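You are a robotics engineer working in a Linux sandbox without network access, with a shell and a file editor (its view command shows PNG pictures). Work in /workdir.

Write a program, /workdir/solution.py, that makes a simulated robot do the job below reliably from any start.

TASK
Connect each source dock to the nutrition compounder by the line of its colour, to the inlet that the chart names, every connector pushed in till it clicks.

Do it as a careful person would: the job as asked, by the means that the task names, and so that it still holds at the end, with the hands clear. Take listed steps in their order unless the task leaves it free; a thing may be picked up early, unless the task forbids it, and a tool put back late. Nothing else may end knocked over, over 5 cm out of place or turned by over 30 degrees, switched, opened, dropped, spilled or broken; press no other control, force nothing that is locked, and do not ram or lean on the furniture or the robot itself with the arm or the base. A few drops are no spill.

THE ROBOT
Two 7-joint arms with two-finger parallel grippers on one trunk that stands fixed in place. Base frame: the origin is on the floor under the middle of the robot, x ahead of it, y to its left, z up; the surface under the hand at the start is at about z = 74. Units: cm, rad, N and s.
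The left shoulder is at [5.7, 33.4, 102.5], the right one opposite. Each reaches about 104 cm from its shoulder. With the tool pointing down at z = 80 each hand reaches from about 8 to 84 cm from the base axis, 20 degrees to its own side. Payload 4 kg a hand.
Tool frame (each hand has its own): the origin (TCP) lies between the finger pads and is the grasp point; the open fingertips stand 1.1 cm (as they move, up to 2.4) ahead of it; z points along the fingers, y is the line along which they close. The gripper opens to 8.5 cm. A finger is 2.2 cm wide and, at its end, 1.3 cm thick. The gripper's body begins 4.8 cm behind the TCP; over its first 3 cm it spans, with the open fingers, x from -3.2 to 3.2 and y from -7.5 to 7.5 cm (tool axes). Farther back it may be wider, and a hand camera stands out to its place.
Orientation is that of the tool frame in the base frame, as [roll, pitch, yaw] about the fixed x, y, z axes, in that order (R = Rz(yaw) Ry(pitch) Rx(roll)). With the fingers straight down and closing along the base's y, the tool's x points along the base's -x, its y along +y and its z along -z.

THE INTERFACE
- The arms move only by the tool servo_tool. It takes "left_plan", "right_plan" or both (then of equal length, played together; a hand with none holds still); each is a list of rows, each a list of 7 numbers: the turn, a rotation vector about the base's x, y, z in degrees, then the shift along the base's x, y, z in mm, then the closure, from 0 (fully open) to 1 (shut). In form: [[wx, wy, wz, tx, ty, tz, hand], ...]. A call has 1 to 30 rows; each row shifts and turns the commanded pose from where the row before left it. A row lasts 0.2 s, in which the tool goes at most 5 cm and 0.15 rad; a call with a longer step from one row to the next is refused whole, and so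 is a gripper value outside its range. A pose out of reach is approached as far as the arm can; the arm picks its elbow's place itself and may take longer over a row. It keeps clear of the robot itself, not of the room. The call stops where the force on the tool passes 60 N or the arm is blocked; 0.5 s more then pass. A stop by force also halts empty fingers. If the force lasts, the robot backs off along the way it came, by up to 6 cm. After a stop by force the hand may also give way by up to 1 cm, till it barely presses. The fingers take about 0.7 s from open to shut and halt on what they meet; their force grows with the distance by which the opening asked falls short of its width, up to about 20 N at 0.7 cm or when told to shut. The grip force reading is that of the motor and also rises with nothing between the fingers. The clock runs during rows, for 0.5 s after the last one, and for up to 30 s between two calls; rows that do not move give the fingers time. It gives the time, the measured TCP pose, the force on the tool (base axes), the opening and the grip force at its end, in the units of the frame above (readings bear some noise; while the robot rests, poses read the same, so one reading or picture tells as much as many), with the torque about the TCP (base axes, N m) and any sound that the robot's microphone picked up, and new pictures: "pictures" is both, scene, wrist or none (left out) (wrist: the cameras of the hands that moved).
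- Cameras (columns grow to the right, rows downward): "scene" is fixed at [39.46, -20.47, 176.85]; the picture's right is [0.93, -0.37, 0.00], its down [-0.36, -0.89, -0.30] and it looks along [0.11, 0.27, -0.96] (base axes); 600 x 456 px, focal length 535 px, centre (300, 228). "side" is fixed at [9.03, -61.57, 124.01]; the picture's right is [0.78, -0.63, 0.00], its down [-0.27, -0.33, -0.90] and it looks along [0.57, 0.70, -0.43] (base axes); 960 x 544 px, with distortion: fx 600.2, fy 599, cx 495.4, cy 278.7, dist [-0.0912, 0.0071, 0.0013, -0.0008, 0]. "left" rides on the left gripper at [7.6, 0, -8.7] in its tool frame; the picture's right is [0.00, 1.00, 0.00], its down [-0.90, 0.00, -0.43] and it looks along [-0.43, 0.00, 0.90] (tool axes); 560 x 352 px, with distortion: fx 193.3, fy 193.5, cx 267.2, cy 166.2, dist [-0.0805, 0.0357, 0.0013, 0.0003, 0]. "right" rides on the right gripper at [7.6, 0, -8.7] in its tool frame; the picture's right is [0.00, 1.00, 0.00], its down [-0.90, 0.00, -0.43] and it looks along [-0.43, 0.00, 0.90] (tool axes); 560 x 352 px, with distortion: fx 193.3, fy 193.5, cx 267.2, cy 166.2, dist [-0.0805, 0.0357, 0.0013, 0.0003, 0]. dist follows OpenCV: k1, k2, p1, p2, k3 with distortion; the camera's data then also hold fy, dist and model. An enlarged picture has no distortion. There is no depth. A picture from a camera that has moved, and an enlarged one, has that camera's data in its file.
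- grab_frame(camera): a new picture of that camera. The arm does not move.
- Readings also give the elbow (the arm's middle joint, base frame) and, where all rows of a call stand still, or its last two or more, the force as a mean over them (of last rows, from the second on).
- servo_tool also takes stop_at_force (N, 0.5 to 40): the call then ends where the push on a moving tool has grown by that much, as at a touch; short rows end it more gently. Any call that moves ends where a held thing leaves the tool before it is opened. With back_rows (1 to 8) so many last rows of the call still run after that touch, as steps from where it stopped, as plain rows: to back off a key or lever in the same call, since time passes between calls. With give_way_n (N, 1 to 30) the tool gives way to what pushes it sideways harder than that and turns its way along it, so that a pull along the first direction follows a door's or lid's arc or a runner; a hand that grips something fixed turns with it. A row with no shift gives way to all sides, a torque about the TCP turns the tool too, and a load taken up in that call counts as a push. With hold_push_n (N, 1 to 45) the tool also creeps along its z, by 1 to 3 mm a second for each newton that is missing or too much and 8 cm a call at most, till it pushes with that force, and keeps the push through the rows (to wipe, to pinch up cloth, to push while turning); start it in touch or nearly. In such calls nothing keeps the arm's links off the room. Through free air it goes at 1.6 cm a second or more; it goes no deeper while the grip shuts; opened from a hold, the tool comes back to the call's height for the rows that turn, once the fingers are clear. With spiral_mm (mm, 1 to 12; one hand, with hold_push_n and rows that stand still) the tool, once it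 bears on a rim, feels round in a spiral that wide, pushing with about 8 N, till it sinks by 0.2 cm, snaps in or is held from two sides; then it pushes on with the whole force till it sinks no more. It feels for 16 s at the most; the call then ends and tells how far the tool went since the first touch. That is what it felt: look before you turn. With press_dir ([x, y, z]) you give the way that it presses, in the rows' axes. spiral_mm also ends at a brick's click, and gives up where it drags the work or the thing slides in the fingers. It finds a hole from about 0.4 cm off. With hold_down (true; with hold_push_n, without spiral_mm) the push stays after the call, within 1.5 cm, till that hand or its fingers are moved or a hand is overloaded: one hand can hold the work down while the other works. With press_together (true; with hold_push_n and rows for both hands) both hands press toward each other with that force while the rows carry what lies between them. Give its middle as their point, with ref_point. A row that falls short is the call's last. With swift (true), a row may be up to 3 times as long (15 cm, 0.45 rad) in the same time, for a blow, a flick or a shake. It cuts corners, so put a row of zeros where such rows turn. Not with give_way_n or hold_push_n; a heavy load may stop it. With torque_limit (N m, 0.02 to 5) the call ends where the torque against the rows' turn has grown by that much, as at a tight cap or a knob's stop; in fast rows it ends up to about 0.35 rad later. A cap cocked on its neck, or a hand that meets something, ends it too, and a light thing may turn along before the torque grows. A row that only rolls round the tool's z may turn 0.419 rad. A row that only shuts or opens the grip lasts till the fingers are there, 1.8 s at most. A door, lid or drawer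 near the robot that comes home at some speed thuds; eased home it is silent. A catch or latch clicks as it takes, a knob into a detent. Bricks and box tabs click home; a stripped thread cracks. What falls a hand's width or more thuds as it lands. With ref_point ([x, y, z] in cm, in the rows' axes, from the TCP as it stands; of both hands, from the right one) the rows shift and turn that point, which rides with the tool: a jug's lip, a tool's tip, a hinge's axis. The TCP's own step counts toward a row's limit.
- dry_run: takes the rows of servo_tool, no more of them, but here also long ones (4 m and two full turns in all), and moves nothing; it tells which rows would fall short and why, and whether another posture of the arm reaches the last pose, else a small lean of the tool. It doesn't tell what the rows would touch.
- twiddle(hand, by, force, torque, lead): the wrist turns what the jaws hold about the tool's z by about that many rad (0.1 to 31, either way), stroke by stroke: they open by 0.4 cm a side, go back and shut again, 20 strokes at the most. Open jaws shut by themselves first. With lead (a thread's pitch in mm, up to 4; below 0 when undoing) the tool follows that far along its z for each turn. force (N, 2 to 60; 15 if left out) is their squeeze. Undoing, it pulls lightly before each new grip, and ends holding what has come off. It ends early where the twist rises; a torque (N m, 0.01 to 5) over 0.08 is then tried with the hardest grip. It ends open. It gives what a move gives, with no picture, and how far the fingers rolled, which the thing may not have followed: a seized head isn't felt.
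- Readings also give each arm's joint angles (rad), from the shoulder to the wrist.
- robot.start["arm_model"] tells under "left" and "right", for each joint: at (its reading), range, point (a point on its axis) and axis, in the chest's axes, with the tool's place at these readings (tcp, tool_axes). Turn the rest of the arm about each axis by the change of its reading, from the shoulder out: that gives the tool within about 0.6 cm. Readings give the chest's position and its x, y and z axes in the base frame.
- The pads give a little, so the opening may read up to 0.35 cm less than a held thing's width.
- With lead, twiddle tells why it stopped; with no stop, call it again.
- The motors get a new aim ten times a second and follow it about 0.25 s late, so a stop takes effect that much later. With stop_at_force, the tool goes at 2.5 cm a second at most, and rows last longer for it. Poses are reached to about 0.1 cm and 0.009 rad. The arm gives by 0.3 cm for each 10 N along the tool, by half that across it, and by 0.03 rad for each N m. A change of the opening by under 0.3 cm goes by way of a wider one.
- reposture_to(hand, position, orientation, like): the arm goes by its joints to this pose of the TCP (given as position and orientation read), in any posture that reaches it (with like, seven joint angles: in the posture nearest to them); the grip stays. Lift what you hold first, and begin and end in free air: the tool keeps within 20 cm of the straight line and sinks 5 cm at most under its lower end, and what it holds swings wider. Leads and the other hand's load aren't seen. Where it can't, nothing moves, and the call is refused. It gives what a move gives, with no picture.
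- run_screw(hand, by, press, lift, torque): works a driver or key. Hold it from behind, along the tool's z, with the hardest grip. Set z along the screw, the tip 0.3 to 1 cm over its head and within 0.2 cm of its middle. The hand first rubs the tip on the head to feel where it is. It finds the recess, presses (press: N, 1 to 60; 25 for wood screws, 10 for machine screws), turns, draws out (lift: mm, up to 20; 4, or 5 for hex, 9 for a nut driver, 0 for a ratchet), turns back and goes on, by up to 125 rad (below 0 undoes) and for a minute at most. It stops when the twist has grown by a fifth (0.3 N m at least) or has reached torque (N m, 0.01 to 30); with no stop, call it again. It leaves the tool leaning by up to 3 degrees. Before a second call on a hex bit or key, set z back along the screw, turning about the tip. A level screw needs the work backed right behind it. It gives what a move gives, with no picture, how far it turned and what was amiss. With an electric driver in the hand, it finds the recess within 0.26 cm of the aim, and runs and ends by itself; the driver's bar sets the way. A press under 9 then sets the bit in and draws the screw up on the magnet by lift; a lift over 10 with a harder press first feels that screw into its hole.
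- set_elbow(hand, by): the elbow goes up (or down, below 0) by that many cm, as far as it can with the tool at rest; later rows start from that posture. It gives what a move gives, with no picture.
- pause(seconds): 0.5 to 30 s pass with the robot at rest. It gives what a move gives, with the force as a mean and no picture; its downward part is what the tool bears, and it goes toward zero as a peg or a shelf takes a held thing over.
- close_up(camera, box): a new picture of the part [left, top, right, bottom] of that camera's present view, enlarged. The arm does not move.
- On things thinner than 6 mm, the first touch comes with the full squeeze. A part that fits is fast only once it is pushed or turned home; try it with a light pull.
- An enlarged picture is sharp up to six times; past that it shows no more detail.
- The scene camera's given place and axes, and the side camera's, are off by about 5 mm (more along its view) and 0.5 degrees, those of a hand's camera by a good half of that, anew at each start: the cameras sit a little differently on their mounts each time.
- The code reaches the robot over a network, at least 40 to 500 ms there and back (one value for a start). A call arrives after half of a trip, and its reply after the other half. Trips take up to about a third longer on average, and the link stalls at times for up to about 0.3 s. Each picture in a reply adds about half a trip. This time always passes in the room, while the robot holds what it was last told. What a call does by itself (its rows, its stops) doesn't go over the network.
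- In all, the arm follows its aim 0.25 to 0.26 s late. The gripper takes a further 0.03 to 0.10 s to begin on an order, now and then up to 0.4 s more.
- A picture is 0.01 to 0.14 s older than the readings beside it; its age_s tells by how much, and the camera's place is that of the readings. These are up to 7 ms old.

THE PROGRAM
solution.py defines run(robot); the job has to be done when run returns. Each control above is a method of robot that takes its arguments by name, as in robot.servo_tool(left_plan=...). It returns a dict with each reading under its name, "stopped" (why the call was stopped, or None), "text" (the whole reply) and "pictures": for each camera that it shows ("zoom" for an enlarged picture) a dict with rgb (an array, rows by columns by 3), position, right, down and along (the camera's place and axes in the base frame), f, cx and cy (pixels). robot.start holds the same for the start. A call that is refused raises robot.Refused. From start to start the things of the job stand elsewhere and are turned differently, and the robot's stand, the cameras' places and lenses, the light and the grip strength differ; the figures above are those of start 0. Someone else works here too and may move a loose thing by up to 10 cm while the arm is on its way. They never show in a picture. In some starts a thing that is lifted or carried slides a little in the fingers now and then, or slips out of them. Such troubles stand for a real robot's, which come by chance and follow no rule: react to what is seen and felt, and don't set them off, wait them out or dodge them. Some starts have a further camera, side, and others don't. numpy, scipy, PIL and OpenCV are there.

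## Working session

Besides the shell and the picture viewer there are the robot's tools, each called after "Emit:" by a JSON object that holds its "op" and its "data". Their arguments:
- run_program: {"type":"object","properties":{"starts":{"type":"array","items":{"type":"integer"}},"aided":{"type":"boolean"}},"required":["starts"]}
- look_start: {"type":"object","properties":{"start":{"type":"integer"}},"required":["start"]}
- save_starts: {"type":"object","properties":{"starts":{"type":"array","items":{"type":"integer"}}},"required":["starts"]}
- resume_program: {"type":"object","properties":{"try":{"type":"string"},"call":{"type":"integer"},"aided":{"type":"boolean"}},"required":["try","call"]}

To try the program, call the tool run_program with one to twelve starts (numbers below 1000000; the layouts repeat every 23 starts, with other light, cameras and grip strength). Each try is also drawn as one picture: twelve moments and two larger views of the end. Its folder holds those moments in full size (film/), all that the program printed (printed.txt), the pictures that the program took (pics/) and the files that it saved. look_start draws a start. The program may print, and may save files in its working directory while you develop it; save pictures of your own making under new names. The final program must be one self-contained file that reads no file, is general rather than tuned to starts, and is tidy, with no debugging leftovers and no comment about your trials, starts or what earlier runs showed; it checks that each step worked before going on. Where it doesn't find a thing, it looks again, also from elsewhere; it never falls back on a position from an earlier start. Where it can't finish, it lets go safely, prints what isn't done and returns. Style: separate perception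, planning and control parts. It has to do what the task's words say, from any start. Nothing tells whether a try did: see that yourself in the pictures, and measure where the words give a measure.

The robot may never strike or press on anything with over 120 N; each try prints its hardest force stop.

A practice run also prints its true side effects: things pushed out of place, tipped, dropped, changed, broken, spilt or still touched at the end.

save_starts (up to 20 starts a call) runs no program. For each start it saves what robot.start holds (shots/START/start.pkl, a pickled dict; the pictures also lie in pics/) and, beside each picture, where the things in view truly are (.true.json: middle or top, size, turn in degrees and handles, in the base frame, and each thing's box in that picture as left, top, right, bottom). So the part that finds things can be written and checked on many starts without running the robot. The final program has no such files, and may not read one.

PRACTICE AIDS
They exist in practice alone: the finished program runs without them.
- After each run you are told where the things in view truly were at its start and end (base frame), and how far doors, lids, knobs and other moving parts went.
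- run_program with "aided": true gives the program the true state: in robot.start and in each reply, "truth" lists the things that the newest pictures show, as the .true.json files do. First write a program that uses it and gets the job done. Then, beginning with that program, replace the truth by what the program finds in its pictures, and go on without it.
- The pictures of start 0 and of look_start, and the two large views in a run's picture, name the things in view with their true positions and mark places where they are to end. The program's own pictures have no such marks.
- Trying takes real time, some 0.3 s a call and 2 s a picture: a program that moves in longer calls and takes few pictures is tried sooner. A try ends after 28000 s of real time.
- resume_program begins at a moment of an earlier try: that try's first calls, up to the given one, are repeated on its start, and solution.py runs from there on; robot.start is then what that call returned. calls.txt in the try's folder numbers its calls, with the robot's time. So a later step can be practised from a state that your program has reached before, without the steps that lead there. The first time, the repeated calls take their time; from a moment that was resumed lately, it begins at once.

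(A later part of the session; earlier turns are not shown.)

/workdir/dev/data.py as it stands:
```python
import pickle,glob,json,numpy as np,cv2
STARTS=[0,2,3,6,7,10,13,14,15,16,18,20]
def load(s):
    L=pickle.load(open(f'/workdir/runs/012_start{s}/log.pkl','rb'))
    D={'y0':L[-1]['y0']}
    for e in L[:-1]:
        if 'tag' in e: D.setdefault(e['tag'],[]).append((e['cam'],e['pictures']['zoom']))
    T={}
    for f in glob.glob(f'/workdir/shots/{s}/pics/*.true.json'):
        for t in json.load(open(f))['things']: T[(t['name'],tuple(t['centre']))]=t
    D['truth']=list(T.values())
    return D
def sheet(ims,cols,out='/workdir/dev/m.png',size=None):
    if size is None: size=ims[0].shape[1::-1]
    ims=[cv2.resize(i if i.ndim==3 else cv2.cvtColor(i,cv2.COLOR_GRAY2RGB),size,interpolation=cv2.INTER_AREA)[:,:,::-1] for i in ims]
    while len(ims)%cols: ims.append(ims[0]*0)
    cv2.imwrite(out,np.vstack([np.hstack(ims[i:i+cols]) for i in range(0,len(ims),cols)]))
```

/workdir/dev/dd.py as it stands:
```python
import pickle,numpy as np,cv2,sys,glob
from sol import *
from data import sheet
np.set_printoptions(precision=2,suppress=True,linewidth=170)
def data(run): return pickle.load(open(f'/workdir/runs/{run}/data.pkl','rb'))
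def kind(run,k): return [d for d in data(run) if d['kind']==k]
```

View /workdir/dev/m.png

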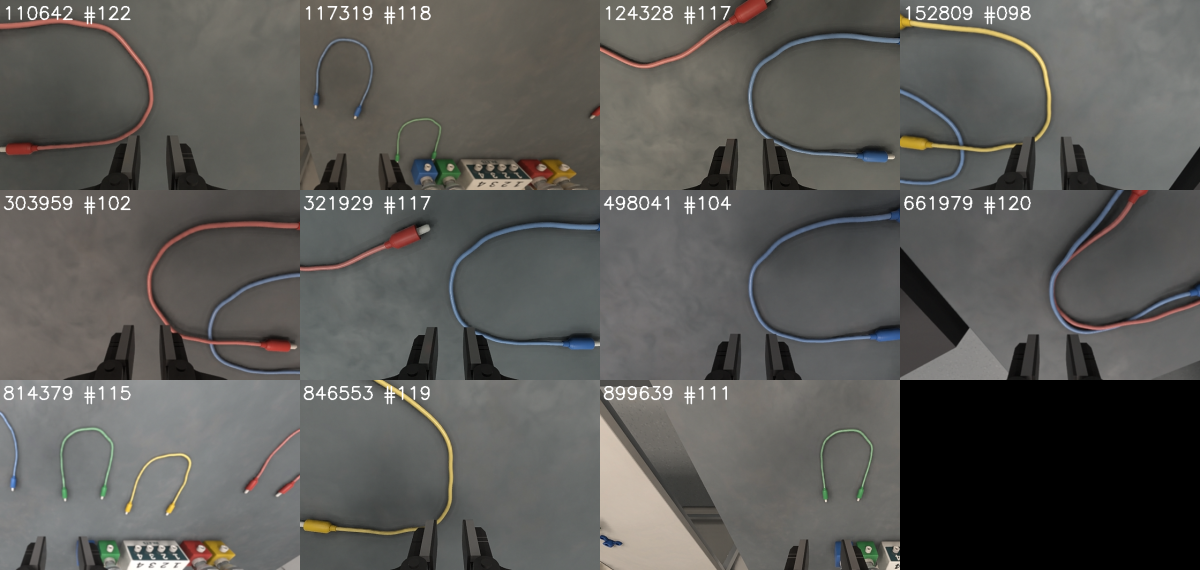

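Emit:
{"op": "run_program", "data": {"starts": [532002,800758,87299,611378,880341,915141,802649,375839,332646,865511,714195]}}

```text
start 532002: the program ran to its end; ended at 637 s after 379 calls; force stops 0; side effects: none; picture: runs/036_start532002/film.png
truly, at the start (base frame, cm): yellow line middle [46.2, -4.2, 74.3]; yellow connector middle [55.9, 4.9, 74.8], turned -79.0 degrees; yellow connector middle [58.7, -8.8, 74.7], turned -79.0 degrees; red line middle [54.8, 15.7, 74.3]; red connector middle [64.3, 25.0, 74.7], turned -77.0 degrees; red connector middle [67.4, 11.3, 74.7], turned -77.0 degrees; green line middle [49.3, -28.9, 74.3]; green connector middle [62.3, -26.1, 74.7], turned -110.0 degrees; green connector middle [57.6, -39.3, 74.7], turned -110.0 degrees; blue line middle [53.3, 10.5, 74.4]; blue connector middle [65.1, 16.7, 74.7], turned -99.0 degrees; blue connector middle [62.9, 2.9, 74.7], turned -99.0 degrees; glucose bottle middle [76.3, 17.0, 87.9], turned -90.0 degrees; amino acid bottle middle [76.3, 25.5, 87.9], turned -90.0 degrees; sterile water bottle middle [76.2, -25.5, 87.9], turned -90.0 degrees; saline bottle middle [76.2, -17.0, 87.9], turned -90.0 degrees
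truly, at the end (base frame, cm): yellow line middle [60.0, 13.8, 77.2]; yellow connector middle [70.1, 25.5, 79.0], turned -90.0 degrees; yellow connector middle [70.1, 2.2, 79.0], turned -90.0 degrees; red line middle [59.6, 7.4, 76.8]; red connector middle [70.2, 17.0, 79.0], turned -90.0 degrees; red connector middle [70.1, -2.2, 79.0], turned -90.0 degrees; green line middle [60.3, -5.1, 76.8]; green connector middle [70.1, 6.6, 79.0], turned -89.0 degrees; green connector middle [70.1, -17.0, 79.0], turned -90.0 degrees; blue line middle [60.1, -17.0, 77.1]; blue connector middle [70.1, -6.6, 79.0], turned -90.0 degrees; blue connector middle [70.1, -25.5, 79.0], turned -90.0 degrees
All eight connectors have clicked in.

start 800758: the program ran to its end; ended at 688 s after 385 calls; force stops 0; side effects: none; picture: runs/036_start800758/film.png
truly, at the start (base frame, cm): yellow line middle [49.3, 2.1, 74.4]; yellow connector middle [57.7, 12.6, 74.8], turned -69.0 degrees; yellow connector middle [62.3, -0.8, 74.7], turned -71.0 degrees; red line middle [42.5, 22.4, 74.4]; red connector middle [53.5, 31.6, 74.7], turned -76.0 degrees; red connector middle [53.8, 15.6, 74.8], turned -87.0 degrees; green line middle [64.1, -27.8, 74.3]; green connector middle [70.5, -16.2, 74.7], turned -60.0 degrees; green connector middle [77.4, -28.3, 74.7], turned -60.0 degrees; blue line middle [54.3, 16.1, 74.3]; blue connector middle [67.5, 17.8, 74.7], turned -114.0 degrees; blue connector middle [61.6, 5.0, 74.7], turned -115.0 degrees; glucose bottle middle [76.3, 22.0, 87.9], turned -90.0 degrees; amino acid bottle middle [76.3, 30.5, 87.9], turned -90.0 degrees; saline bottle middle [76.3, -12.0, 87.9], turned -90.0 degrees; sterile water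 bottle middle [76.3, -20.5, 87.9], turned -90.0 degrees
truly, at the end (base frame, cm): yellow line middle [60.1, 18.7, 77.1]; yellow connector middle [70.1, 30.5, 78.9], turned -90.0 degrees; yellow connector middle [70.1, 7.2, 79.0], turned -90.0 degrees; red line middle [59.6, 12.2, 76.7]; red connector middle [70.1, 22.0, 79.0], turned -90.0 degrees; red connector middle [70.1, 2.8, 79.0], turned -90.0 degrees; green line middle [60.3, -0.1, 76.8]; green connector middle [70.1, 11.6, 79.0], turned -90.0 degrees; green connector middle [70.1, -12.0, 79.0], turned -90.0 degrees; blue line middle [59.6, -11.0, 76.8]; blue connector middle [70.1, -1.6, 79.0], turned -90.0 degrees; blue connector middle [70.1, -20.5, 79.0], turned -89.0 degrees
All eight connectors have clicked in.

start 87299: the program ran to its end; ended at 771 s after 412 calls; force stops 0; side effects: none; picture: runs/036_start87299/film.png
truly, at the start (base frame, cm): yellow line middle [52.0, -25.4, 74.3]; yellow connector middle [61.1, -15.7, 74.7], turned -75.0 degrees; yellow connector middle [64.7, -29.2, 74.7], turned -75.0 degrees; red line middle [46.8, 10.6, 74.5]; red connector middle [57.4, 18.7, 74.7], turned -86.0 degrees; red connector middle [58.6, 4.2, 74.8], turned -87.0 degrees; green line middle [51.5, -46.1, 74.3]; green connector middle [61.6, -37.4, 74.7], turned -81.0 degrees; green connector middle [63.7, -51.3, 74.7], turned -81.0 degrees; blue line middle [55.3, 6.1, 74.3]; blue connector middle [65.2, 15.1, 74.7], turned -79.0 degrees; blue connector middle [67.7, 1.3, 74.7], turned -79.0 degrees; sterile water bottle middle [76.2, -35.5, 87.9], turned -90.0 degrees; saline bottle middle [76.2, -27.0, 87.9], turned -90.0 degrees; amino acid bottle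 middle [76.3, 15.5, 87.9], turned -90.0 degrees; glucose bottle middle [76.3, 7.0, 87.9], turned -90.0 degrees
truly, at the end (base frame, cm): yellow line middle [60.0, 3.7, 77.4]; yellow connector middle [70.2, 15.5, 79.0], turned -90.0 degrees; yellow connector middle [70.1, -7.8, 79.0], turned -90.0 degrees; red line middle [59.7, -2.7, 76.6]; red connector middle [70.1, 7.0, 79.0], turned -90.0 degrees; red connector middle [70.1, -12.2, 79.0], turned -90.0 degrees; green line middle [60.2, -15.1, 77.1]; green connector middle [70.1, -3.4, 79.0], turned -89.0 degrees; green connector middle [70.1, -27.0, 79.0], turned -90.0 degrees; blue line middle [59.5, -26.0, 77.0]; blue connector middle [70.1, -16.6, 79.0], turned -90.0 degrees; blue connector middle [70.1, -35.5, 79.0], turned -90.0 degrees
All eight connectors have clicked in.

start 611378: the program ran to its end; ended at 733 s after 374 calls; force stops 0; side effects: none; picture: runs/036_start611378/film.png
truly, at the start (base frame, cm): yellow line middle [48.3, 4.1, 74.3]; yellow connector middle [60.8, 6.4, 74.7], turned -111.0 degrees; yellow connector middle [57.6, -4.1, 74.7], turned -99.0 degrees; red line middle [52.4, 46.6, 74.3]; red connector middle [65.0, 50.7, 74.7], turned -104.0 degrees; red connector middle [61.7, 37.1, 74.7], turned -104.0 degrees; green line middle [56.7, -23.5, 74.3]; green connector middle [61.2, -11.0, 74.7], turned -51.0 degrees; green connector middle [69.9, -21.9, 74.7], turned -51.0 degrees; blue line middle [47.7, 3.8, 74.5]; blue connector middle [53.3, 16.5, 74.7], turned -55.0 degrees; blue connector middle [61.8, 1.4, 74.7], turned -72.0 degrees; amino acid bottle middle [76.3, 35.5, 87.9], turned -90.0 degrees; glucose bottle middle [76.3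, 27.0, 87.9], turned -90.0 degrees; saline bottle middle [76.2, -7.0, 87.9], turned -90.0 degrees; sterile water bottle middle [76.2, -15.5, 87.9], turned -90.0 degrees
truly, at the end (base frame, cm): yellow line middle [60.0, 23.7, 77.4]; yellow connector middle [70.1, 35.5, 79.0], turned -90.0 degrees; yellow connector middle [70.1, 12.2, 79.0], turned -90.0 degrees; red line middle [59.7, 17.2, 76.7]; red connector middle [70.2, 27.0, 79.0], turned -90.0 degrees; red connector middle [70.1, 7.8, 79.0], turned -90.0 degrees; green line middle [60.2, 4.9, 77.2]; green connector middle [70.1, 16.6, 79.0], turned -90.0 degrees; green connector middle [70.1, -7.0, 79.0], turned -90.0 degrees; blue line middle [59.5, -6.0, 77.0]; blue connector middle [70.1, 3.4, 79.0], turned -90.0 degrees; blue connector middle [70.1, -15.5, 79.0], turned -90.0 degrees
All eight connectors have clicked in.

start 880341: the program ran to its end; ended at 884 s after 481 calls; force stops 0; side effects: none; picture: runs/036_start880341/film.png
truly, at the start (base frame, cm): yellow line middle [55.9, -0.8, 74.3]; yellow connector middle [68.5, 3.6, 74.7], turned -102.0 degrees; yellow connector middle [65.5, -10.0, 74.7], turned -102.0 degrees; red line middle [55.6, 18.5, 74.3]; red connector middle [61.7, 28.0, 74.7], turned -53.0 degrees; red connector middle [70.0, 16.7, 74.7], turned -53.0 degrees; green line middle [64.9, -30.4, 74.3]; green connector middle [69.6, -18.0, 74.7], turned -53.0 degrees; green connector middle [78.1, -29.1, 74.7], turned -53.0 degrees; blue line middle [54.5, 19.8, 74.5]; blue connector middle [67.9, 24.9, 74.7], turned -110.0 degrees; blue connector middle [63.2, 11.7, 74.7], turned -110.0 degrees; glucose bottle middle [76.3, 22.0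, 87.9], turned -90.0 degrees; amino acid bottle middle [76.3, 30.5, 87.9], turned -90.0 degrees; saline bottle middle [76.2, -12.0, 87.9], turned -90.0 degrees; sterile water bottle middle [76.2, -20.5, 87.9], turned -90.0 degrees
truly, at the end (base frame, cm): yellow line middle [60.1, 18.7, 76.9]; yellow connector middle [70.1, 30.5, 79.0], turned -90.0 degrees; yellow connector middle [70.1, 7.2, 79.0], turned -90.0 degrees; red line middle [60.2, 14.6, 76.6]; red connector middle [70.1, 22.0, 79.0], turned -90.0 degrees; red connector middle [70.1, 2.8, 79.0], turned -90.0 degrees; green line middle [60.3, -0.1, 76.5]; green connector middle [70.1, 11.6, 79.0], turned -90.0 degrees; green connector middle [70.1, -12.0, 79.0], turned -90.0 degrees; blue line middle [59.9, -12.8, 76.6]; blue connector middle [70.1, -1.6, 79.0], turned -90.0 degrees; blue connector middle [70.1, -20.5, 78.9], turned -90.0 degrees
All eight connectors have clicked in.

start 915141: the program ran to its end; ended at 705 s after 380 calls; force stops 0; side effects: none; picture: runs/036_start915141/film.png
truly, at the start (base frame, cm): yellow line middle [46.8, -13.7, 74.5]; yellow connector middle [56.5, -4.5, 74.8], turned -77.0 degrees; yellow connector middle [59.3, -18.3, 74.7], turned -79.0 degrees; red line middle [56.4, 27.7, 74.3]; red connector middle [69.0, 31.9, 74.7], turned -103.0 degrees; red connector middle [65.8, 18.3, 74.7], turned -103.0 degrees; green line middle [62.1, -39.7, 74.3]; green connector middle [67.8, -27.8, 74.7], turned -57.0 degrees; green connector middle [75.3, -39.5, 74.7], turned -57.0 degrees; blue line middle [49.7, -1.6, 74.3]; blue connector middle [62.3, 3.6, 74.7], turned -100.0 degrees; blue connector middle [59.2, -10.5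, 74.7], turned -97.0 degrees; amino acid bottle middle [76.3, 20.5, 87.9], turned -90.0 degrees; glucose bottle middle [76.3, 12.0, 87.9], turned -90.0 degrees; saline bottle middle [76.2, -22.0, 87.9], turned -90.0 degrees; sterile water bottle middle [76.2, -30.5, 87.9], turned -90.0 degrees
truly, at the end (base frame, cm): yellow line middle [60.1, 8.8, 77.1]; yellow connector middle [70.2, 20.5, 79.0], turned -90.0 degrees; yellow connector middle [70.1, -2.8, 79.0], turned -90.0 degrees; red line middle [59.6, 2.3, 76.7]; red connector middle [70.2, 12.0, 79.0], turned -90.0 degrees; red connector middle [70.1, -7.2, 79.0], turned -90.0 degrees; green line middle [60.3, -10.1, 76.7]; green connector middle [70.1, 1.6, 78.9], turned -90.0 degrees; green connector middle [70.1, -22.0, 79.0], turned -90.0 degrees; blue line middle [59.6, -21.0, 76.6]; blue connector middle [70.1, -11.6, 79.0], turned -90.0 degrees; blue connector middle [70.1, -30.5, 78.9], turned -90.0 degrees
All eight connectors have clicked in.

start 802649: the program ran to its end; ended at 627 s after 376 calls; force stops 0; side effects: none; picture: runs/036_start802649/film.png
truly, at the start (base frame, cm): yellow line middle [45.6, -10.8, 74.3]; yellow connector middle [57.1, -4.1, 74.7], turned -92.0 degrees; yellow connector middle [56.7, -18.1, 74.7], turned -92.0 degrees; red line middle [46.4, 8.6, 74.3]; red connector middle [54.6, 19.1, 74.7], turned -70.0 degrees; red connector middle [59.4, 5.9, 74.8], turned -70.0 degrees; green line middle [55.1, -46.7, 74.3]; green connector middle [60.4, -34.5, 74.7], turned -55.0 degrees; green connector middle [68.4, -46.0, 74.7], turned -55.0 degrees; blue line middle [58.7, 10.1, 74.3]; blue connector middle [67.7, 19.9, 74.7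], turned -74.0 degrees; blue connector middle [71.5, 6.4, 74.7], turned -74.0 degrees; glucose bottle middle [76.3, 12.0, 87.9], turned -90.0 degrees; amino acid bottle middle [76.3, 20.5, 87.9], turned -90.0 degrees; saline bottle middle [76.2, -22.0, 87.9], turned -90.0 degrees; sterile water bottle middle [76.2, -30.5, 87.9], turned -90.0 degrees
truly, at the end (base frame, cm): yellow line middle [60.1, 8.8, 77.1]; yellow connector middle [70.2, 20.5, 79.0], turned -90.0 degrees; yellow connector middle [70.1, -2.8, 79.0], turned -91.0 degrees; red line middle [59.6, 2.3, 76.7]; red connector middle [70.1, 12.0, 79.0], turned -90.0 degrees; red connector middle [70.1, -7.2, 79.0], turned -90.0 degrees; green line middle [60.3, -10.1, 76.8]; green connector middle [70.1, 1.6, 79.0], turned -90.0 degrees; green connector middle [70.1, -22.0, 79.0], turned -90.0 degrees; blue line middle [59.6, -21.0, 76.6]; blue connector middle [70.1, -11.6, 79.0], turned -90.0 degrees; blue connector middle [70.1, -30.5, 79.0], turned -90.0 degrees
All eight connectors have clicked in.

start 375839: the program ran to its end; ended at 695 s after 380 calls; force stops 0; side effects: none; picture: runs/036_start375839/film.png
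truly, at the start (base frame, cm): yellow line middle [51.7, -4.9, 74.3]; yellow connector middle [59.2, 6.0, 74.7], turned -66.0 degrees; yellow connector middle [64.9, -6.8, 74.7], turned -66.0 degrees; red line middle [50.7, 46.8, 74.3]; red connector middle [63.3, 51.1, 74.7], turned -103.0 degrees; red connector middle [60.1, 37.4, 74.7], turned -103.0 degrees; green line middle [59.7, -20.3, 74.3]; green connector middle [70.2, -12.2, 74.7], turned -84.0 degrees; green connector middle [71.7, -26.1, 74.7], turned -84.0 degrees; blue line middle [56.9, 21.8, 74.3]; blue connector middle [67.7, 29.6, 74.7], turned -86.0 degrees; blue connector middle [68.7, 15.6, 74.7], turned -86.0 degrees; glucose bottle middle [76.3, 27.0, 87.9], turned -90.0 degrees; amino acid bottle middle [76.3, 35.5, 87.9], turned -90.0 degrees; sterile water bottle middle [76.2, -15.5, 87.9], turned -90.0 degrees; saline bottle middle [76.2, -7.0, 87.9], turned -90.0 degrees
truly, at the end (base frame, cm): yellow line middle [60.1, 23.7, 77.1]; yellow connector middle [70.1, 35.5, 79.0], turned -89.0 degrees; yellow connector middle [70.1, 12.2, 79.0], turned -90.0 degrees; red line middle [59.6, 17.3, 76.7]; red connector middle [70.1, 27.0, 79.0], turned -90.0 degrees; red connector middle [70.2, 7.8, 79.0], turned -90.0 degrees; green line middle [60.3, 4.9, 76.7]; green connector middle [70.1, 16.6, 79.0], turned -90.0 degrees; green connector middle [70.1, -7.0, 79.0], turned -90.0 degrees; blue line middle [59.6, -6.1, 76.6]; blue connector middle [70.1, 3.4, 78.9], turned -90.0 degrees; blue connector middle [70.1, -15.5, 79.0], turned -89.0 degrees
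All eight connectors have clicked in.

start 332646: the program ran to its end; ended at 752 s after 373 calls; force stops 0; side effects: none; picture: runs/036_start332646/film.png
truly, at the start (base frame, cm): yellow line middle [46.5, -13.5, 74.4]; yellow connector middle [56.4, -4.7, 74.8], turned -81.0 degrees; yellow connector middle [59.0, -18.5, 74.7], turned -81.0 degrees; red line middle [54.2, 21.0, 74.3]; red connector middle [61.9, 31.9, 74.7], turned -67.0 degrees; red connector middle [67.4, 19.0, 74.7], turned -67.0 degrees; green line middle [43.0, -44.1, 74.3]; green connector middle [48.1, -31.9, 74.7], turned -55.0 degrees; green connector middle [56.2, -43.3, 74.7], turned -55.0 degrees; blue line middle [56.2, -4.0, 74.3]; blue connector middle [67.8, 2.5, 74.7], turned -92.0 degrees; blue connector middle [67.2, -11.5, 74.7], turned -92.0 degrees; glucose bottle middle [76.3, 7.0, 87.9], turned -90.0 degrees; amino acid bottle middle [76.3, 15.5, 87.9], turned -90.0 degrees; saline bottle middle [76.2, -27.0, 87.9], turned -90.0 degrees; sterile water bottle middle [76.2, -35.5, 87.9], turned -90.0 degrees
truly, at the end (base frame, cm): yellow line middle [60.1, 3.8, 77.1]; yellow connector middle [70.1, 15.5, 79.0], turned -90.0 degrees; yellow connector middle [70.1, -7.8, 79.0], turned -90.0 degrees; red line middle [59.6, -2.7, 76.6]; red connector middle [70.1, 7.0, 79.0], turned -90.0 degrees; red connector middle [70.1, -12.2, 78.9], turned -90.0 degrees; green line middle [60.3, -15.1, 76.7]; green connector middle [70.1, -3.4, 79.0], turned -90.0 degrees; green connector middle [70.1, -27.0, 79.0], turned -90.0 degrees; blue line middle [59.5, -26.0, 76.8]; blue connector middle [70.1, -16.6, 79.0], turned -90.0 degrees;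 blue connector middle [70.1, -35.5, 79.0], turned -90.0 degrees
All eight connectors have clicked in.

start 865511: the program ran to its end; ended at 728 s after 387 calls; force stops 0; side effects: none; picture: runs/036_start865511/film.png
truly, at the start (base frame, cm): yellow line middle [48.5, -6.1, 74.4]; yellow connector middle [57.4, 3.7, 74.8], turned -74.0 degrees; yellow connector middle [61.4, -9.7, 74.7], turned -74.0 degrees; red line middle [51.8, 26.7, 74.3]; red connector middle [63.4, 33.1, 74.7], turned -93.0 degrees; red connector middle [62.7, 19.1, 74.7], turned -93.0 degrees; green line middle [55.0, -28.0, 74.3]; green connector middle [68.2, -26.4, 74.7], turned -115.0 degrees; green connector middle [62.3, -39.1, 74.7], turned -115.0 degrees; blue line middle [56.2, 6.1, 74.3]; blue connector middle [69.2, 9.1, 74.7], turned -109.0 degrees; blue connector middle [64.7, -4.2, 74.7], turned -109.0 degrees; glucose bottle middle [76.3, 12.0, 87.9], turned -90.0 degrees; amino acid bottle middle [76.3, 20.5, 87.9], turned -90.0 degrees; saline bottle middle [76.2, -22.0, 87.9], turned -90.0 degrees; sterile water bottle middle [76.2, -30.5, 87.9], turned -90.0 degrees
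truly, at the end (base frame, cm): yellow line middle [60.1, 8.7, 77.2]; yellow connector middle [70.1, 20.5, 78.9], turned -91.0 degrees; yellow connector middle [70.1, -2.8, 79.0], turned -90.0 degrees; red line middle [59.7, 2.3, 76.6]; red connector middle [70.1, 12.0, 79.0], turned -90.0 degrees; red connector middle [70.1, -7.2, 79.0], turned -90.0 degrees; green line middle [60.2, -10.1, 77.0]; green connector middle [70.1, 1.6, 79.0], turned -90.0 degrees; green connector middle [70.1, -22.0, 79.0], turned -90.0 degrees; blue line middle [59.5, -21.0, 76.9]; blue connector middle [70.1, -11.6, 79.0], turned -90.0 degrees; blue connector middle [70.1, -30.5, 79.0], turned -90.0 degrees
All eight connectors have clicked in.

start 714195: the program ran to its end; ended at 738 s after 398 calls; force stops 0; side effects: none; picture: runs/036_start714195/film.png
truly, at the start (base frame, cm): yellow line middle [54.5, -13.8, 74.4]; yellow connector middle [61.3, -3.3, 74.7], turned -60.0 degrees; yellow connector middle [68.3, -15.4, 74.7], turned -60.0 degrees; red line middle [48.5, 27.4, 74.3]; red connector middle [57.4, 37.2, 74.7], turned -74.0 degrees; red connector middle [61.3, 23.8, 74.7], turned -74.0 degrees; green line middle [42.3, -26.5, 74.3]; green connector middle [54.2, -20.6, 74.7], turned -96.0 degrees; green connector middle [52.8, -34.5, 74.7], turned -96.0 degrees; blue line middle [57.5, -1.0, 74.3]; blue connector middle [69.1, 5.4, 74.7], turned -93.0 degrees; blue connector middle [68.4, -8.5, 74.7], turned -93.0 degrees; sterile water bottle middle [76.2, -25.5, 87.9], turned -90.0 degrees; saline bottle middle [76.2, -17.0, 87.9], turned -90.0 degrees; glucose bottle middle [76.3, 17.0, 87.9], turned -90.0 degrees; amino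 acid bottle middle [76.3, 25.5, 87.9], turned -90.0 degrees
truly, at the end (base frame, cm): yellow line middle [60.1, 14.5, 77.2]; yellow connector middle [70.1, 25.5, 79.0], turned -90.0 degrees; yellow connector middle [70.1, 2.2, 79.0], turned -90.0 degrees; red line middle [59.6, 7.3, 76.7]; red connector middle [70.2, 17.0, 79.0], turned -90.0 degrees; red connector middle [70.1, -2.2, 79.0], turned -90.0 degrees; green line middle [60.3, -5.1, 76.8]; green connector middle [70.1, 6.6, 79.0], turned -90.0 degrees; green connector middle [70.1, -17.0, 79.0], turned -90.0 degrees; blue line middle [59.6, -16.0, 76.8]; blue connector middle [70.1, -6.6, 79.0], turned -90.0 degrees; blue connector middle [70.1, -25.5, 79.0], turned -90.0 degrees
All eight connectors have clicked in.
```

View /workdir/runs/036_start880341/film.png

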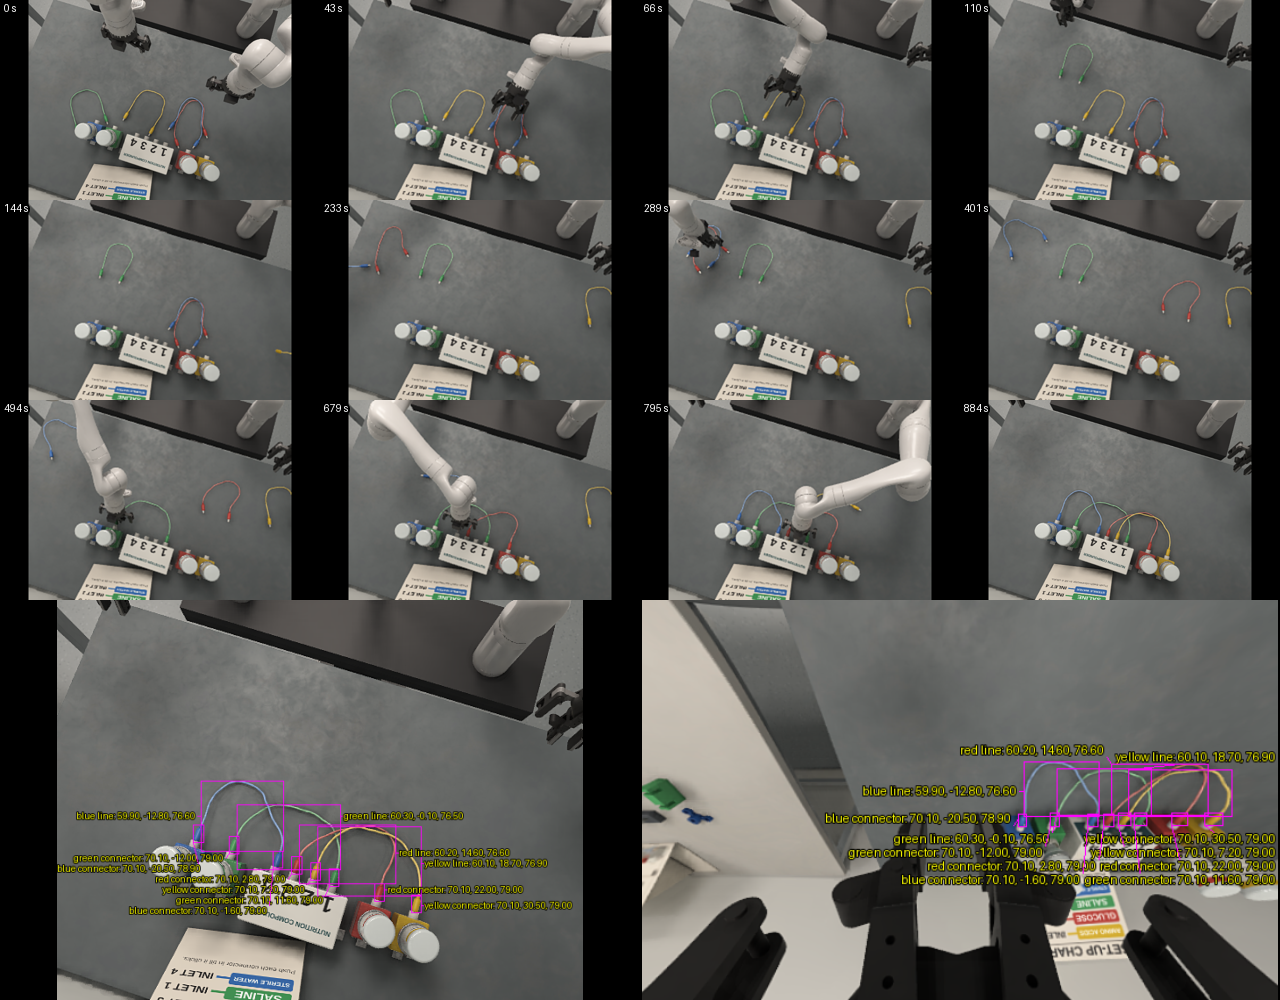

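```bash
cd /workdir && cmp solution.py runs/036_start880341/solution.py && echo "solution unchanged"; cat runs/034*/printed.txt runs/036*/printed.txt | sort | uniq -c; cd dev; python3 - <<'E'
from dd import *
fs=sorted(glob.glob('/workdir/runs/036_start880341/pics/*_zoom.png')); n=[int(f.split('/')[-1][:3]) for f in fs]
first=[i for i in range(len(n)-3) if n[i+3]-n[i]==3 and (i==0 or n[i-1]!=n[i]-1)]
print([n[i] for i in first])
ims=[]
for i in first[:12]:
    im=cv2.imread(fs[i])[:,:,::-1].copy(); cv2.putText(im,str(n[i]),(5,35),0,1.1,(255,255,255),2); ims.append(im)
sheet(ims,4,size=(340,214))
E
```

```text
solution unchanged
     23 All eight connectors have clicked in.
[92, 114, 134, 152, 172, 216, 253, 289, 326, 361, 378, 416, 452, 487]
```

View /workdir/dev/m.png

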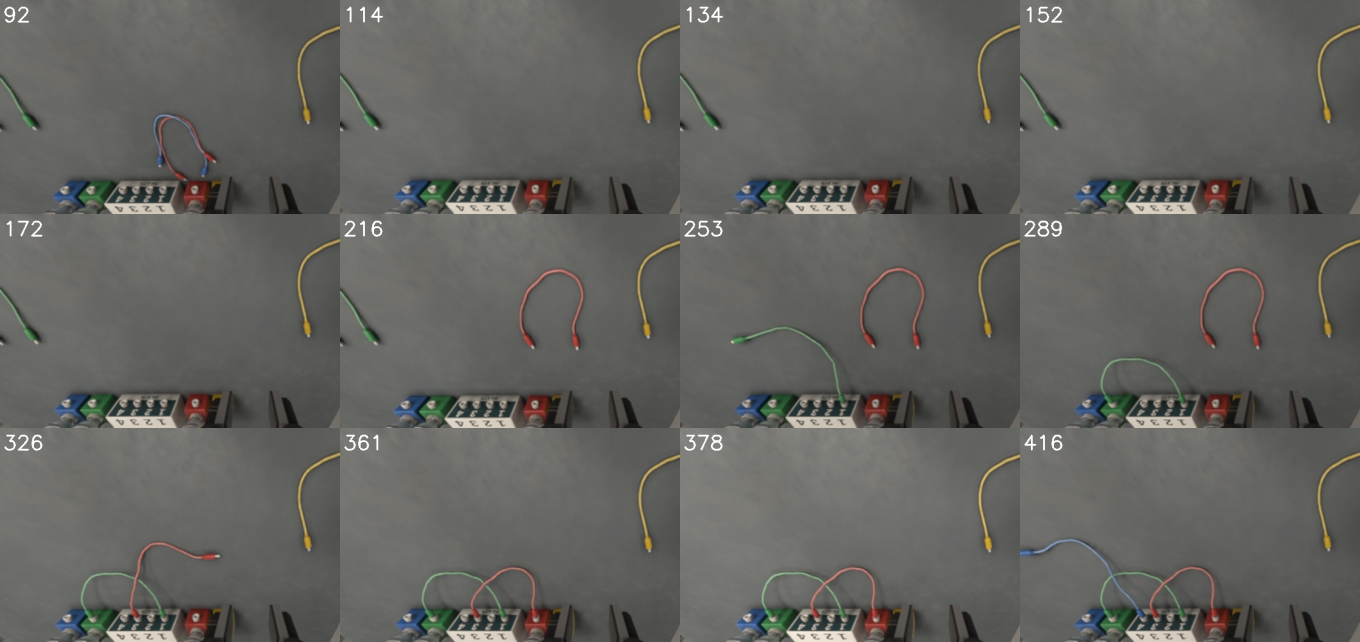

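```bash
cd /workdir/dev; ls ../runs/036_start880341/pics | grep zoom.png | cut -c1-3 | awk '$1>90 && $1<220' | tr '\n' ' '; python3 - <<'E'
from dd import *
fs=sorted(glob.glob('/workdir/runs/036_start880341/pics/*_zoom.png')); n=[int(f.split('/')[-1][:3]) for f in fs]
single=[i for i in range(1,len(n)-1) if n[i]-n[i-1]>1 and n[i+1]-n[i]>1 and 92<n[i]<216]
ims=[]
for i in single[:6]:
    im=cv2.imread(fs[i])[:,:,::-1].copy(); cv2.putText(im,str(n[i]),(5,35),0,1.1,(255,255,255),2); ims.append(im)
sheet(ims,3,size=(400,252))
E
grep -E "Shift.*blue" -A12 ../runs/031_start813020/dbg.txt | grep -E "STEP|o 0\.[0-9]" | sed 's/ q \[[^]]*\]//' | cut -c1-130 | head -3
```

```text
092 093 094 095 100 114 115 116 117 121 134 135 136 137 140 152 153 154 155 159 172 173 174 175 180 194 196 197 198 202 216 217 218 219  192.7 STEP 0.9s ('Shift', 'blue', 'right') (array([-21.82,  17.18,   2.35]), array([-39.95, -51.54,   2.75]), False)
 220.9   #84 servo r 1 [49.39, 22.28, 76.67] F [-0.7, 0.3, 0.5] o 0.34  
 227.9   #85 servo r 30 [55.88, -28.88, 99.99] F [-0.3, 0.2, 0.1] o 0.34  
```

View /workdir/dev/m.png

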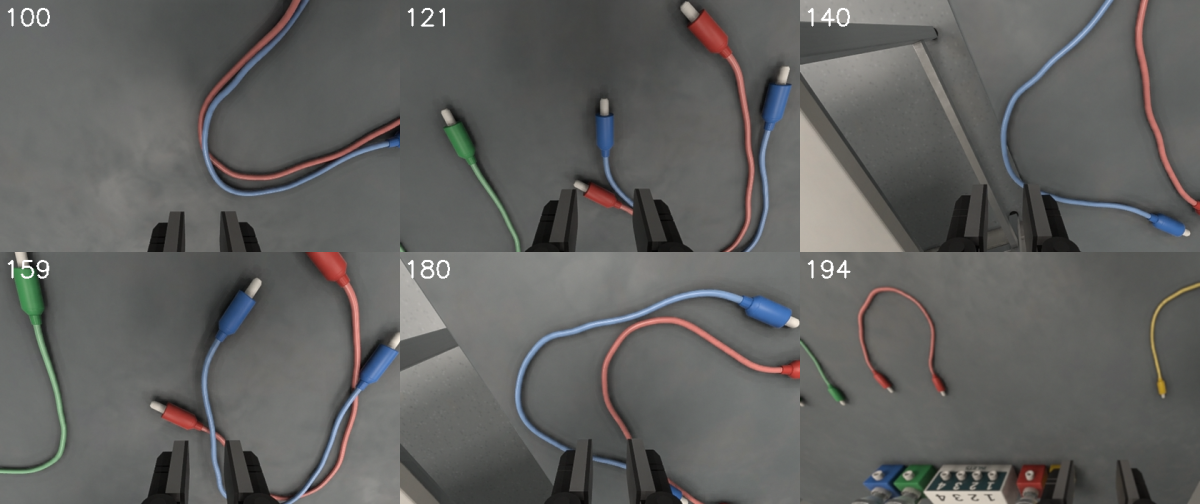

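Emit:
{"op": "run_program", "data": {"starts": [424274,86657,283951,696985,178887,943016]}}

```text
start 424274: the program ran to its end; ended at 837 s after 484 calls; force stops 0; side effects: none; picture: runs/037_start424274/film.png
truly, at the start (base frame, cm): yellow line middle [55.9, -0.8, 74.3]; yellow connector middle [68.5, 3.6, 74.7], turned -102.0 degrees; yellow connector middle [65.5, -10.0, 74.7], turned -102.0 degrees; red line middle [55.6, 18.5, 74.3]; red connector middle [61.7, 28.0, 74.7], turned -53.0 degrees; red connector middle [70.0, 16.7, 74.7], turned -53.0 degrees; green line middle [64.9, -30.4, 74.3]; green connector middle [69.6, -18.0, 74.7], turned -53.0 degrees; green connector middle [78.1, -29.1, 74.7], turned -53.0 degrees; blue line middle [54.5, 19.8, 74.5]; blue connector middle [67.9, 24.9, 74.7], turned -110.0 degrees; blue connector middle [63.2, 11.7, 74.7], turned -110.0 degrees; sterile water bottle middle [76.2, -20.5, 87.9], turned -90.0 degrees; saline bottle middle [76.2, -12.0, 87.9], turned -90.0 degrees; amino acid bottle middle [76.3, 30.5, 87.9], turned -90.0 degrees; glucose bottle middle [76.3, 22.0, 87.9], turned -90.0 degrees
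truly, at the end (base frame, cm): yellow line middle [60.0, 18.7, 77.4]; yellow connector middle [70.2, 30.5, 79.0], turned -90.0 degrees; yellow connector middle [70.1, 7.2, 79.0], turned -90.0 degrees; red line middle [60.1, 10.2, 77.3]; red connector middle [70.1, 2.8, 79.0], turned 90.0 degrees; red connector middle [70.1, 22.0, 79.0], turned 90.0 degrees; green line middle [60.2, -0.1, 77.1]; green connector middle [70.1, 11.6, 79.0], turned -90.0 degrees; green connector middle [70.1, -12.0, 79.0], turned -90.0 degrees; blue line middle [59.8, -12.7, 77.0]; blue connector middle [70.1, -1.6, 79.0], turned -90.0 degrees; blue connector middle [70.1, -20.5, 79.0], turned -90.0 degrees
All eight connectors have clicked in.

start 86657: the program ran to its end; ended at 836 s after 475 calls; force stops 0; side effects: none; picture: runs/037_start86657/film.png
truly, at the start (base frame, cm): yellow line middle [55.9, -0.8, 74.3]; yellow connector middle [68.5, 3.6, 74.7], turned -102.0 degrees; yellow connector middle [65.5, -10.0, 74.7], turned -102.0 degrees; red line middle [55.6, 18.5, 74.3]; red connector middle [61.7, 28.0, 74.7], turned -53.0 degrees; red connector middle [70.0, 16.8, 74.7], turned -53.0 degrees; green line middle [64.9, -30.4, 74.3]; green connector middle [69.6, -18.0, 74.7], turned -53.0 degrees; green connector middle [78.1, -29.1, 74.7], turned -53.0 degrees; blue line middle [54.5, 19.8, 74.5]; blue connector middle [67.9, 24.9, 74.7], turned -110.0 degrees; blue connector middle [63.2, 11.7, 74.7], turned -110.0 degrees; saline bottle middle [76.2, -12.0, 87.9], turned -90.0 degrees; sterile water bottle middle [76.2, -20.5, 87.9], turned -90.0 degrees; glucose bottle middle [76.2, 22.0, 87.9], turned -90.0 degrees; amino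 acid bottle middle [76.2, 30.5, 87.9], turned -90.0 degrees
truly, at the end (base frame, cm): yellow line middle [60.0, 18.7, 77.2]; yellow connector middle [70.1, 30.5, 79.0], turned -90.0 degrees; yellow connector middle [70.1, 7.2, 78.9], turned -90.0 degrees; red line middle [60.2, 14.6, 76.5]; red connector middle [70.1, 22.0, 79.0], turned -90.0 degrees; red connector middle [70.1, 2.8, 79.0], turned -90.0 degrees; green line middle [60.3, -0.1, 76.8]; green connector middle [70.1, 11.6, 78.9], turned -90.0 degrees; green connector middle [70.1, -12.0, 79.0], turned -90.0 degrees; blue line middle [59.8, -12.8, 76.8]; blue connector middle [70.1, -1.6, 78.9], turned -90.0 degrees; blue connector middle [70.1, -20.5, 79.0], turned -90.0 degrees
All eight connectors have clicked in.

start 283951: the program ran to its end; ended at 1033 s after 522 calls; force stops 0; side effects: none; picture: runs/037_start283951/film.png
truly, at the start (base frame, cm): yellow line middle [55.9, -0.8, 74.3]; yellow connector middle [68.5, 3.6, 74.7], turned -102.0 degrees; yellow connector middle [65.5, -10.0, 74.7], turned -102.0 degrees; red line middle [55.6, 18.5, 74.3]; red connector middle [61.7, 28.0, 74.7], turned -53.0 degrees; red connector middle [70.0, 16.7, 74.7], turned -53.0 degrees; green line middle [64.9, -30.4, 74.3]; green connector middle [69.6, -18.0, 74.7], turned -53.0 degrees; green connector middle [78.1, -29.1, 74.7], turned -53.0 degrees; blue line middle [54.5, 19.8, 74.5]; blue connector middle [67.9, 24.9, 74.7], turned -110.0 degrees; blue connector middle [63.2, 11.7, 74.7], turned -110.0 degrees; glucose bottle middle [76.3, 22.0, 87.9], turned -90.0 degrees; amino acid bottle middle [76.3, 30.5, 87.9], turned -90.0 degrees; saline bottle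 middle [76.2, -12.0, 87.9], turned -90.0 degrees; sterile water bottle middle [76.2, -20.5, 87.9], turned -90.0 degrees
truly, at the end (base frame, cm): yellow line middle [60.1, 18.8, 76.9]; yellow connector middle [70.1, 30.5, 78.9], turned -91.0 degrees; yellow connector middle [70.1, 7.2, 79.0], turned -90.0 degrees; red line middle [60.1, 14.4, 76.6]; red connector middle [70.1, 22.0, 79.0], turned -90.0 degrees; red connector middle [70.1, 2.8, 79.0], turned -90.0 degrees; green line middle [60.3, -0.1, 76.6]; green connector middle [70.1, 11.6, 79.0], turned -90.0 degrees; green connector middle [70.1, -12.0, 79.0], turned -90.0 degrees; blue line middle [59.8, -12.9, 76.7]; blue connector middle [70.1, -1.6, 78.9], turned -89.0 degrees; blue connector middle [70.1, -20.5, 79.0], turned -90.0 degrees
All eight connectors have clicked in.

start 696985: the program ran to its end; ended at 849 s after 453 calls; force stops 0; side effects: none; picture: runs/037_start696985/film.png
truly, at the start (base frame, cm): yellow line middle [55.9, -0.8, 74.3]; yellow connector middle [68.5, 3.6, 74.7], turned -102.0 degrees; yellow connector middle [65.5, -10.0, 74.7], turned -102.0 degrees; red line middle [55.6, 18.5, 74.3]; red connector middle [61.7, 28.0, 74.7], turned -53.0 degrees; red connector middle [70.0, 16.8, 74.7], turned -53.0 degrees; green line middle [64.9, -30.4, 74.3]; green connector middle [69.6, -18.0, 74.7], turned -53.0 degrees; green connector middle [78.1, -29.1, 74.7], turned -53.0 degrees; blue line middle [54.5, 19.8, 74.5]; blue connector middle [67.9, 24.9, 74.7], turned -110.0 degrees; blue connector middle [63.2, 11.7, 74.7], turned -110.0 degrees; amino acid bottle middle [76.2, 30.5, 87.9], turned -90.0 degrees; glucose bottle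 middle [76.2, 22.0, 87.9], turned -90.0 degrees; sterile water bottle middle [76.2, -20.5, 87.9], turned -90.0 degrees; saline bottle middle [76.2, -12.0, 87.9], turned -90.0 degrees
truly, at the end (base frame, cm): yellow line middle [60.0, 18.7, 77.3]; yellow connector middle [70.1, 30.5, 79.0], turned -90.0 degrees; yellow connector middle [70.1, 7.2, 79.0], turned -90.0 degrees; red line middle [60.1, 10.2, 77.4]; red connector middle [70.1, 2.8, 79.0], turned 90.0 degrees; red connector middle [70.1, 22.0, 79.0], turned 90.0 degrees; green line middle [60.2, -0.1, 76.9]; green connector middle [70.1, 11.6, 79.0], turned -90.0 degrees; green connector middle [70.1, -12.0, 79.0], turned -90.0 degrees; blue line middle [59.8, -12.8, 77.1]; blue connector middle [70.1, -1.6, 79.0], turned -90.0 degrees; blue connector middle [70.1, -20.5, 79.0], turned -90.0 degrees
All eight connectors have clicked in.

start 178887: the program ran to its end; ended at 658 s after 372 calls; force stops 0; side effects: none; picture: runs/037_start178887/film.png
truly, at the start (base frame, cm): yellow line middle [55.9, -0.8, 74.3]; yellow connector middle [68.5, 3.6, 74.7], turned -102.0 degrees; yellow connector middle [65.5, -10.0, 74.7], turned -102.0 degrees; red line middle [55.6, 18.5, 74.3]; red connector middle [61.7, 28.0, 74.7], turned -53.0 degrees; red connector middle [70.0, 16.7, 74.7], turned -53.0 degrees; green line middle [64.9, -30.4, 74.3]; green connector middle [69.6, -18.0, 74.7], turned -53.0 degrees; green connector middle [78.1, -29.1, 74.7], turned -53.0 degrees; blue line middle [54.5, 19.8, 74.5]; blue connector middle [67.9, 24.9, 74.7], turned -110.0 degrees; blue connector middle [63.2, 11.7, 74.7], turned -110.0 degrees; amino acid bottle middle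 [76.3, 30.5, 87.9], turned -90.0 degrees; glucose bottle middle [76.3, 22.0, 87.9], turned -90.0 degrees; saline bottle middle [76.2, -12.0, 87.9], turned -90.0 degrees; sterile water bottle middle [76.2, -20.5, 87.9], turned -90.0 degrees
truly, at the end (base frame, cm): yellow line middle [60.1, 18.8, 77.1]; yellow connector middle [70.1, 30.5, 79.0], turned -90.0 degrees; yellow connector middle [70.1, 7.2, 79.0], turned -90.0 degrees; red line middle [60.1, 14.6, 76.7]; red connector middle [70.1, 22.0, 79.0], turned -90.0 degrees; red connector middle [70.1, 2.8, 79.0], turned -90.0 degrees; green line middle [60.3, 0.0, 76.6]; green connector middle [70.1, 11.6, 79.0], turned -90.0 degrees; green connector middle [70.1, -12.0, 79.0], turned -90.0 degrees; blue line middle [59.9, -12.8, 76.8]; blue connector middle [70.1, -1.6, 79.0], turned -90.0 degrees; blue connector middle [70.1, -20.5, 79.0], turned -90.0 degrees
All eight connectors have clicked in.

start 943016: the program ran to its end; ended at 853 s after 467 calls; force stops 0; side effects: none; picture: runs/037_start943016/film.png
truly, at the start (base frame, cm): yellow line middle [55.9, -0.8, 74.3]; yellow connector middle [68.5, 3.6, 74.7], turned -102.0 degrees; yellow connector middle [65.5, -10.0, 74.7], turned -102.0 degrees; red line middle [55.6, 18.5, 74.3]; red connector middle [61.7, 28.0, 74.7], turned -53.0 degrees; red connector middle [70.0, 16.7, 74.7], turned -53.0 degrees; green line middle [64.9, -30.4, 74.3]; green connector middle [69.6, -18.0, 74.7], turned -53.0 degrees; green connector middle [78.1, -29.1, 74.7], turned -53.0 degrees; blue line middle [54.5, 19.8, 74.5]; blue connector middle [67.9, 24.9, 74.7], turned -110.0 degrees; blue connector middle [63.2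, 11.7, 74.7], turned -110.0 degrees; amino acid bottle middle [76.3, 30.5, 87.9], turned -90.0 degrees; glucose bottle middle [76.3, 22.0, 87.9], turned -90.0 degrees; saline bottle middle [76.2, -12.0, 87.9], turned -90.0 degrees; sterile water bottle middle [76.2, -20.5, 87.9], turned -90.0 degrees
truly, at the end (base frame, cm): yellow line middle [60.0, 18.6, 77.4]; yellow connector middle [70.1, 30.5, 78.9], turned -90.0 degrees; yellow connector middle [70.2, 7.2, 79.0], turned -90.0 degrees; red line middle [60.1, 14.5, 76.6]; red connector middle [70.1, 22.0, 79.0], turned -90.0 degrees; red connector middle [70.1, 2.8, 79.0], turned -90.0 degrees; green line middle [60.2, -0.1, 77.1]; green connector middle [70.1, 11.6, 79.0], turned -89.0 degrees; green connector middle [70.1, -12.0, 79.0], turned -90.0 degrees; blue line middle [59.8, -12.8, 76.9]; blue connector middle [70.1, -1.6, 79.0], turned -90.0 degrees; blue connector middle [70.1, -20.5, 79.0], turned -90.0 degrees
All eight connectors have clicked in.
```

```bash
cd /workdir/dev; python3 - <<'E'
from dd import *
ims=[]
for d in sorted(glob.glob('/workdir/runs/037*')):
    fs=sorted(glob.glob(d+'/pics/*_zoom.png')); n=[int(f.split('/')[-1][:3]) for f in fs]
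    last=[i for i in range(3,len(n)-1) if n[i]-n[i-3]<=4 and n[i+1]-n[i]>2 and n[i]>44]
    i=last[3]
    im=cv2.imread(fs[i-1])[:,:,::-1].copy(); cv2.putText(im,d.split('start')[1]+' #%d'%n[i-1],(5,35),0,1.1,(255,255,255),2); ims.append(im)
sheet(ims,3,size=(400,252))
E
cd ..; cmp solution.py runs/037_start943016/solution.py && echo "solution unchanged"
```

```text
solution unchanged
```

View /workdir/dev/m.png

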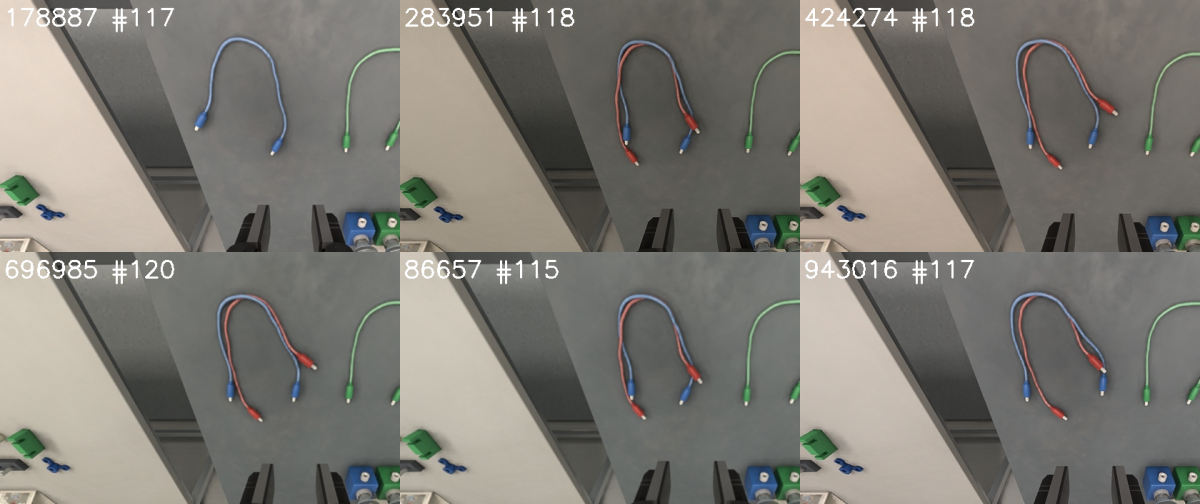

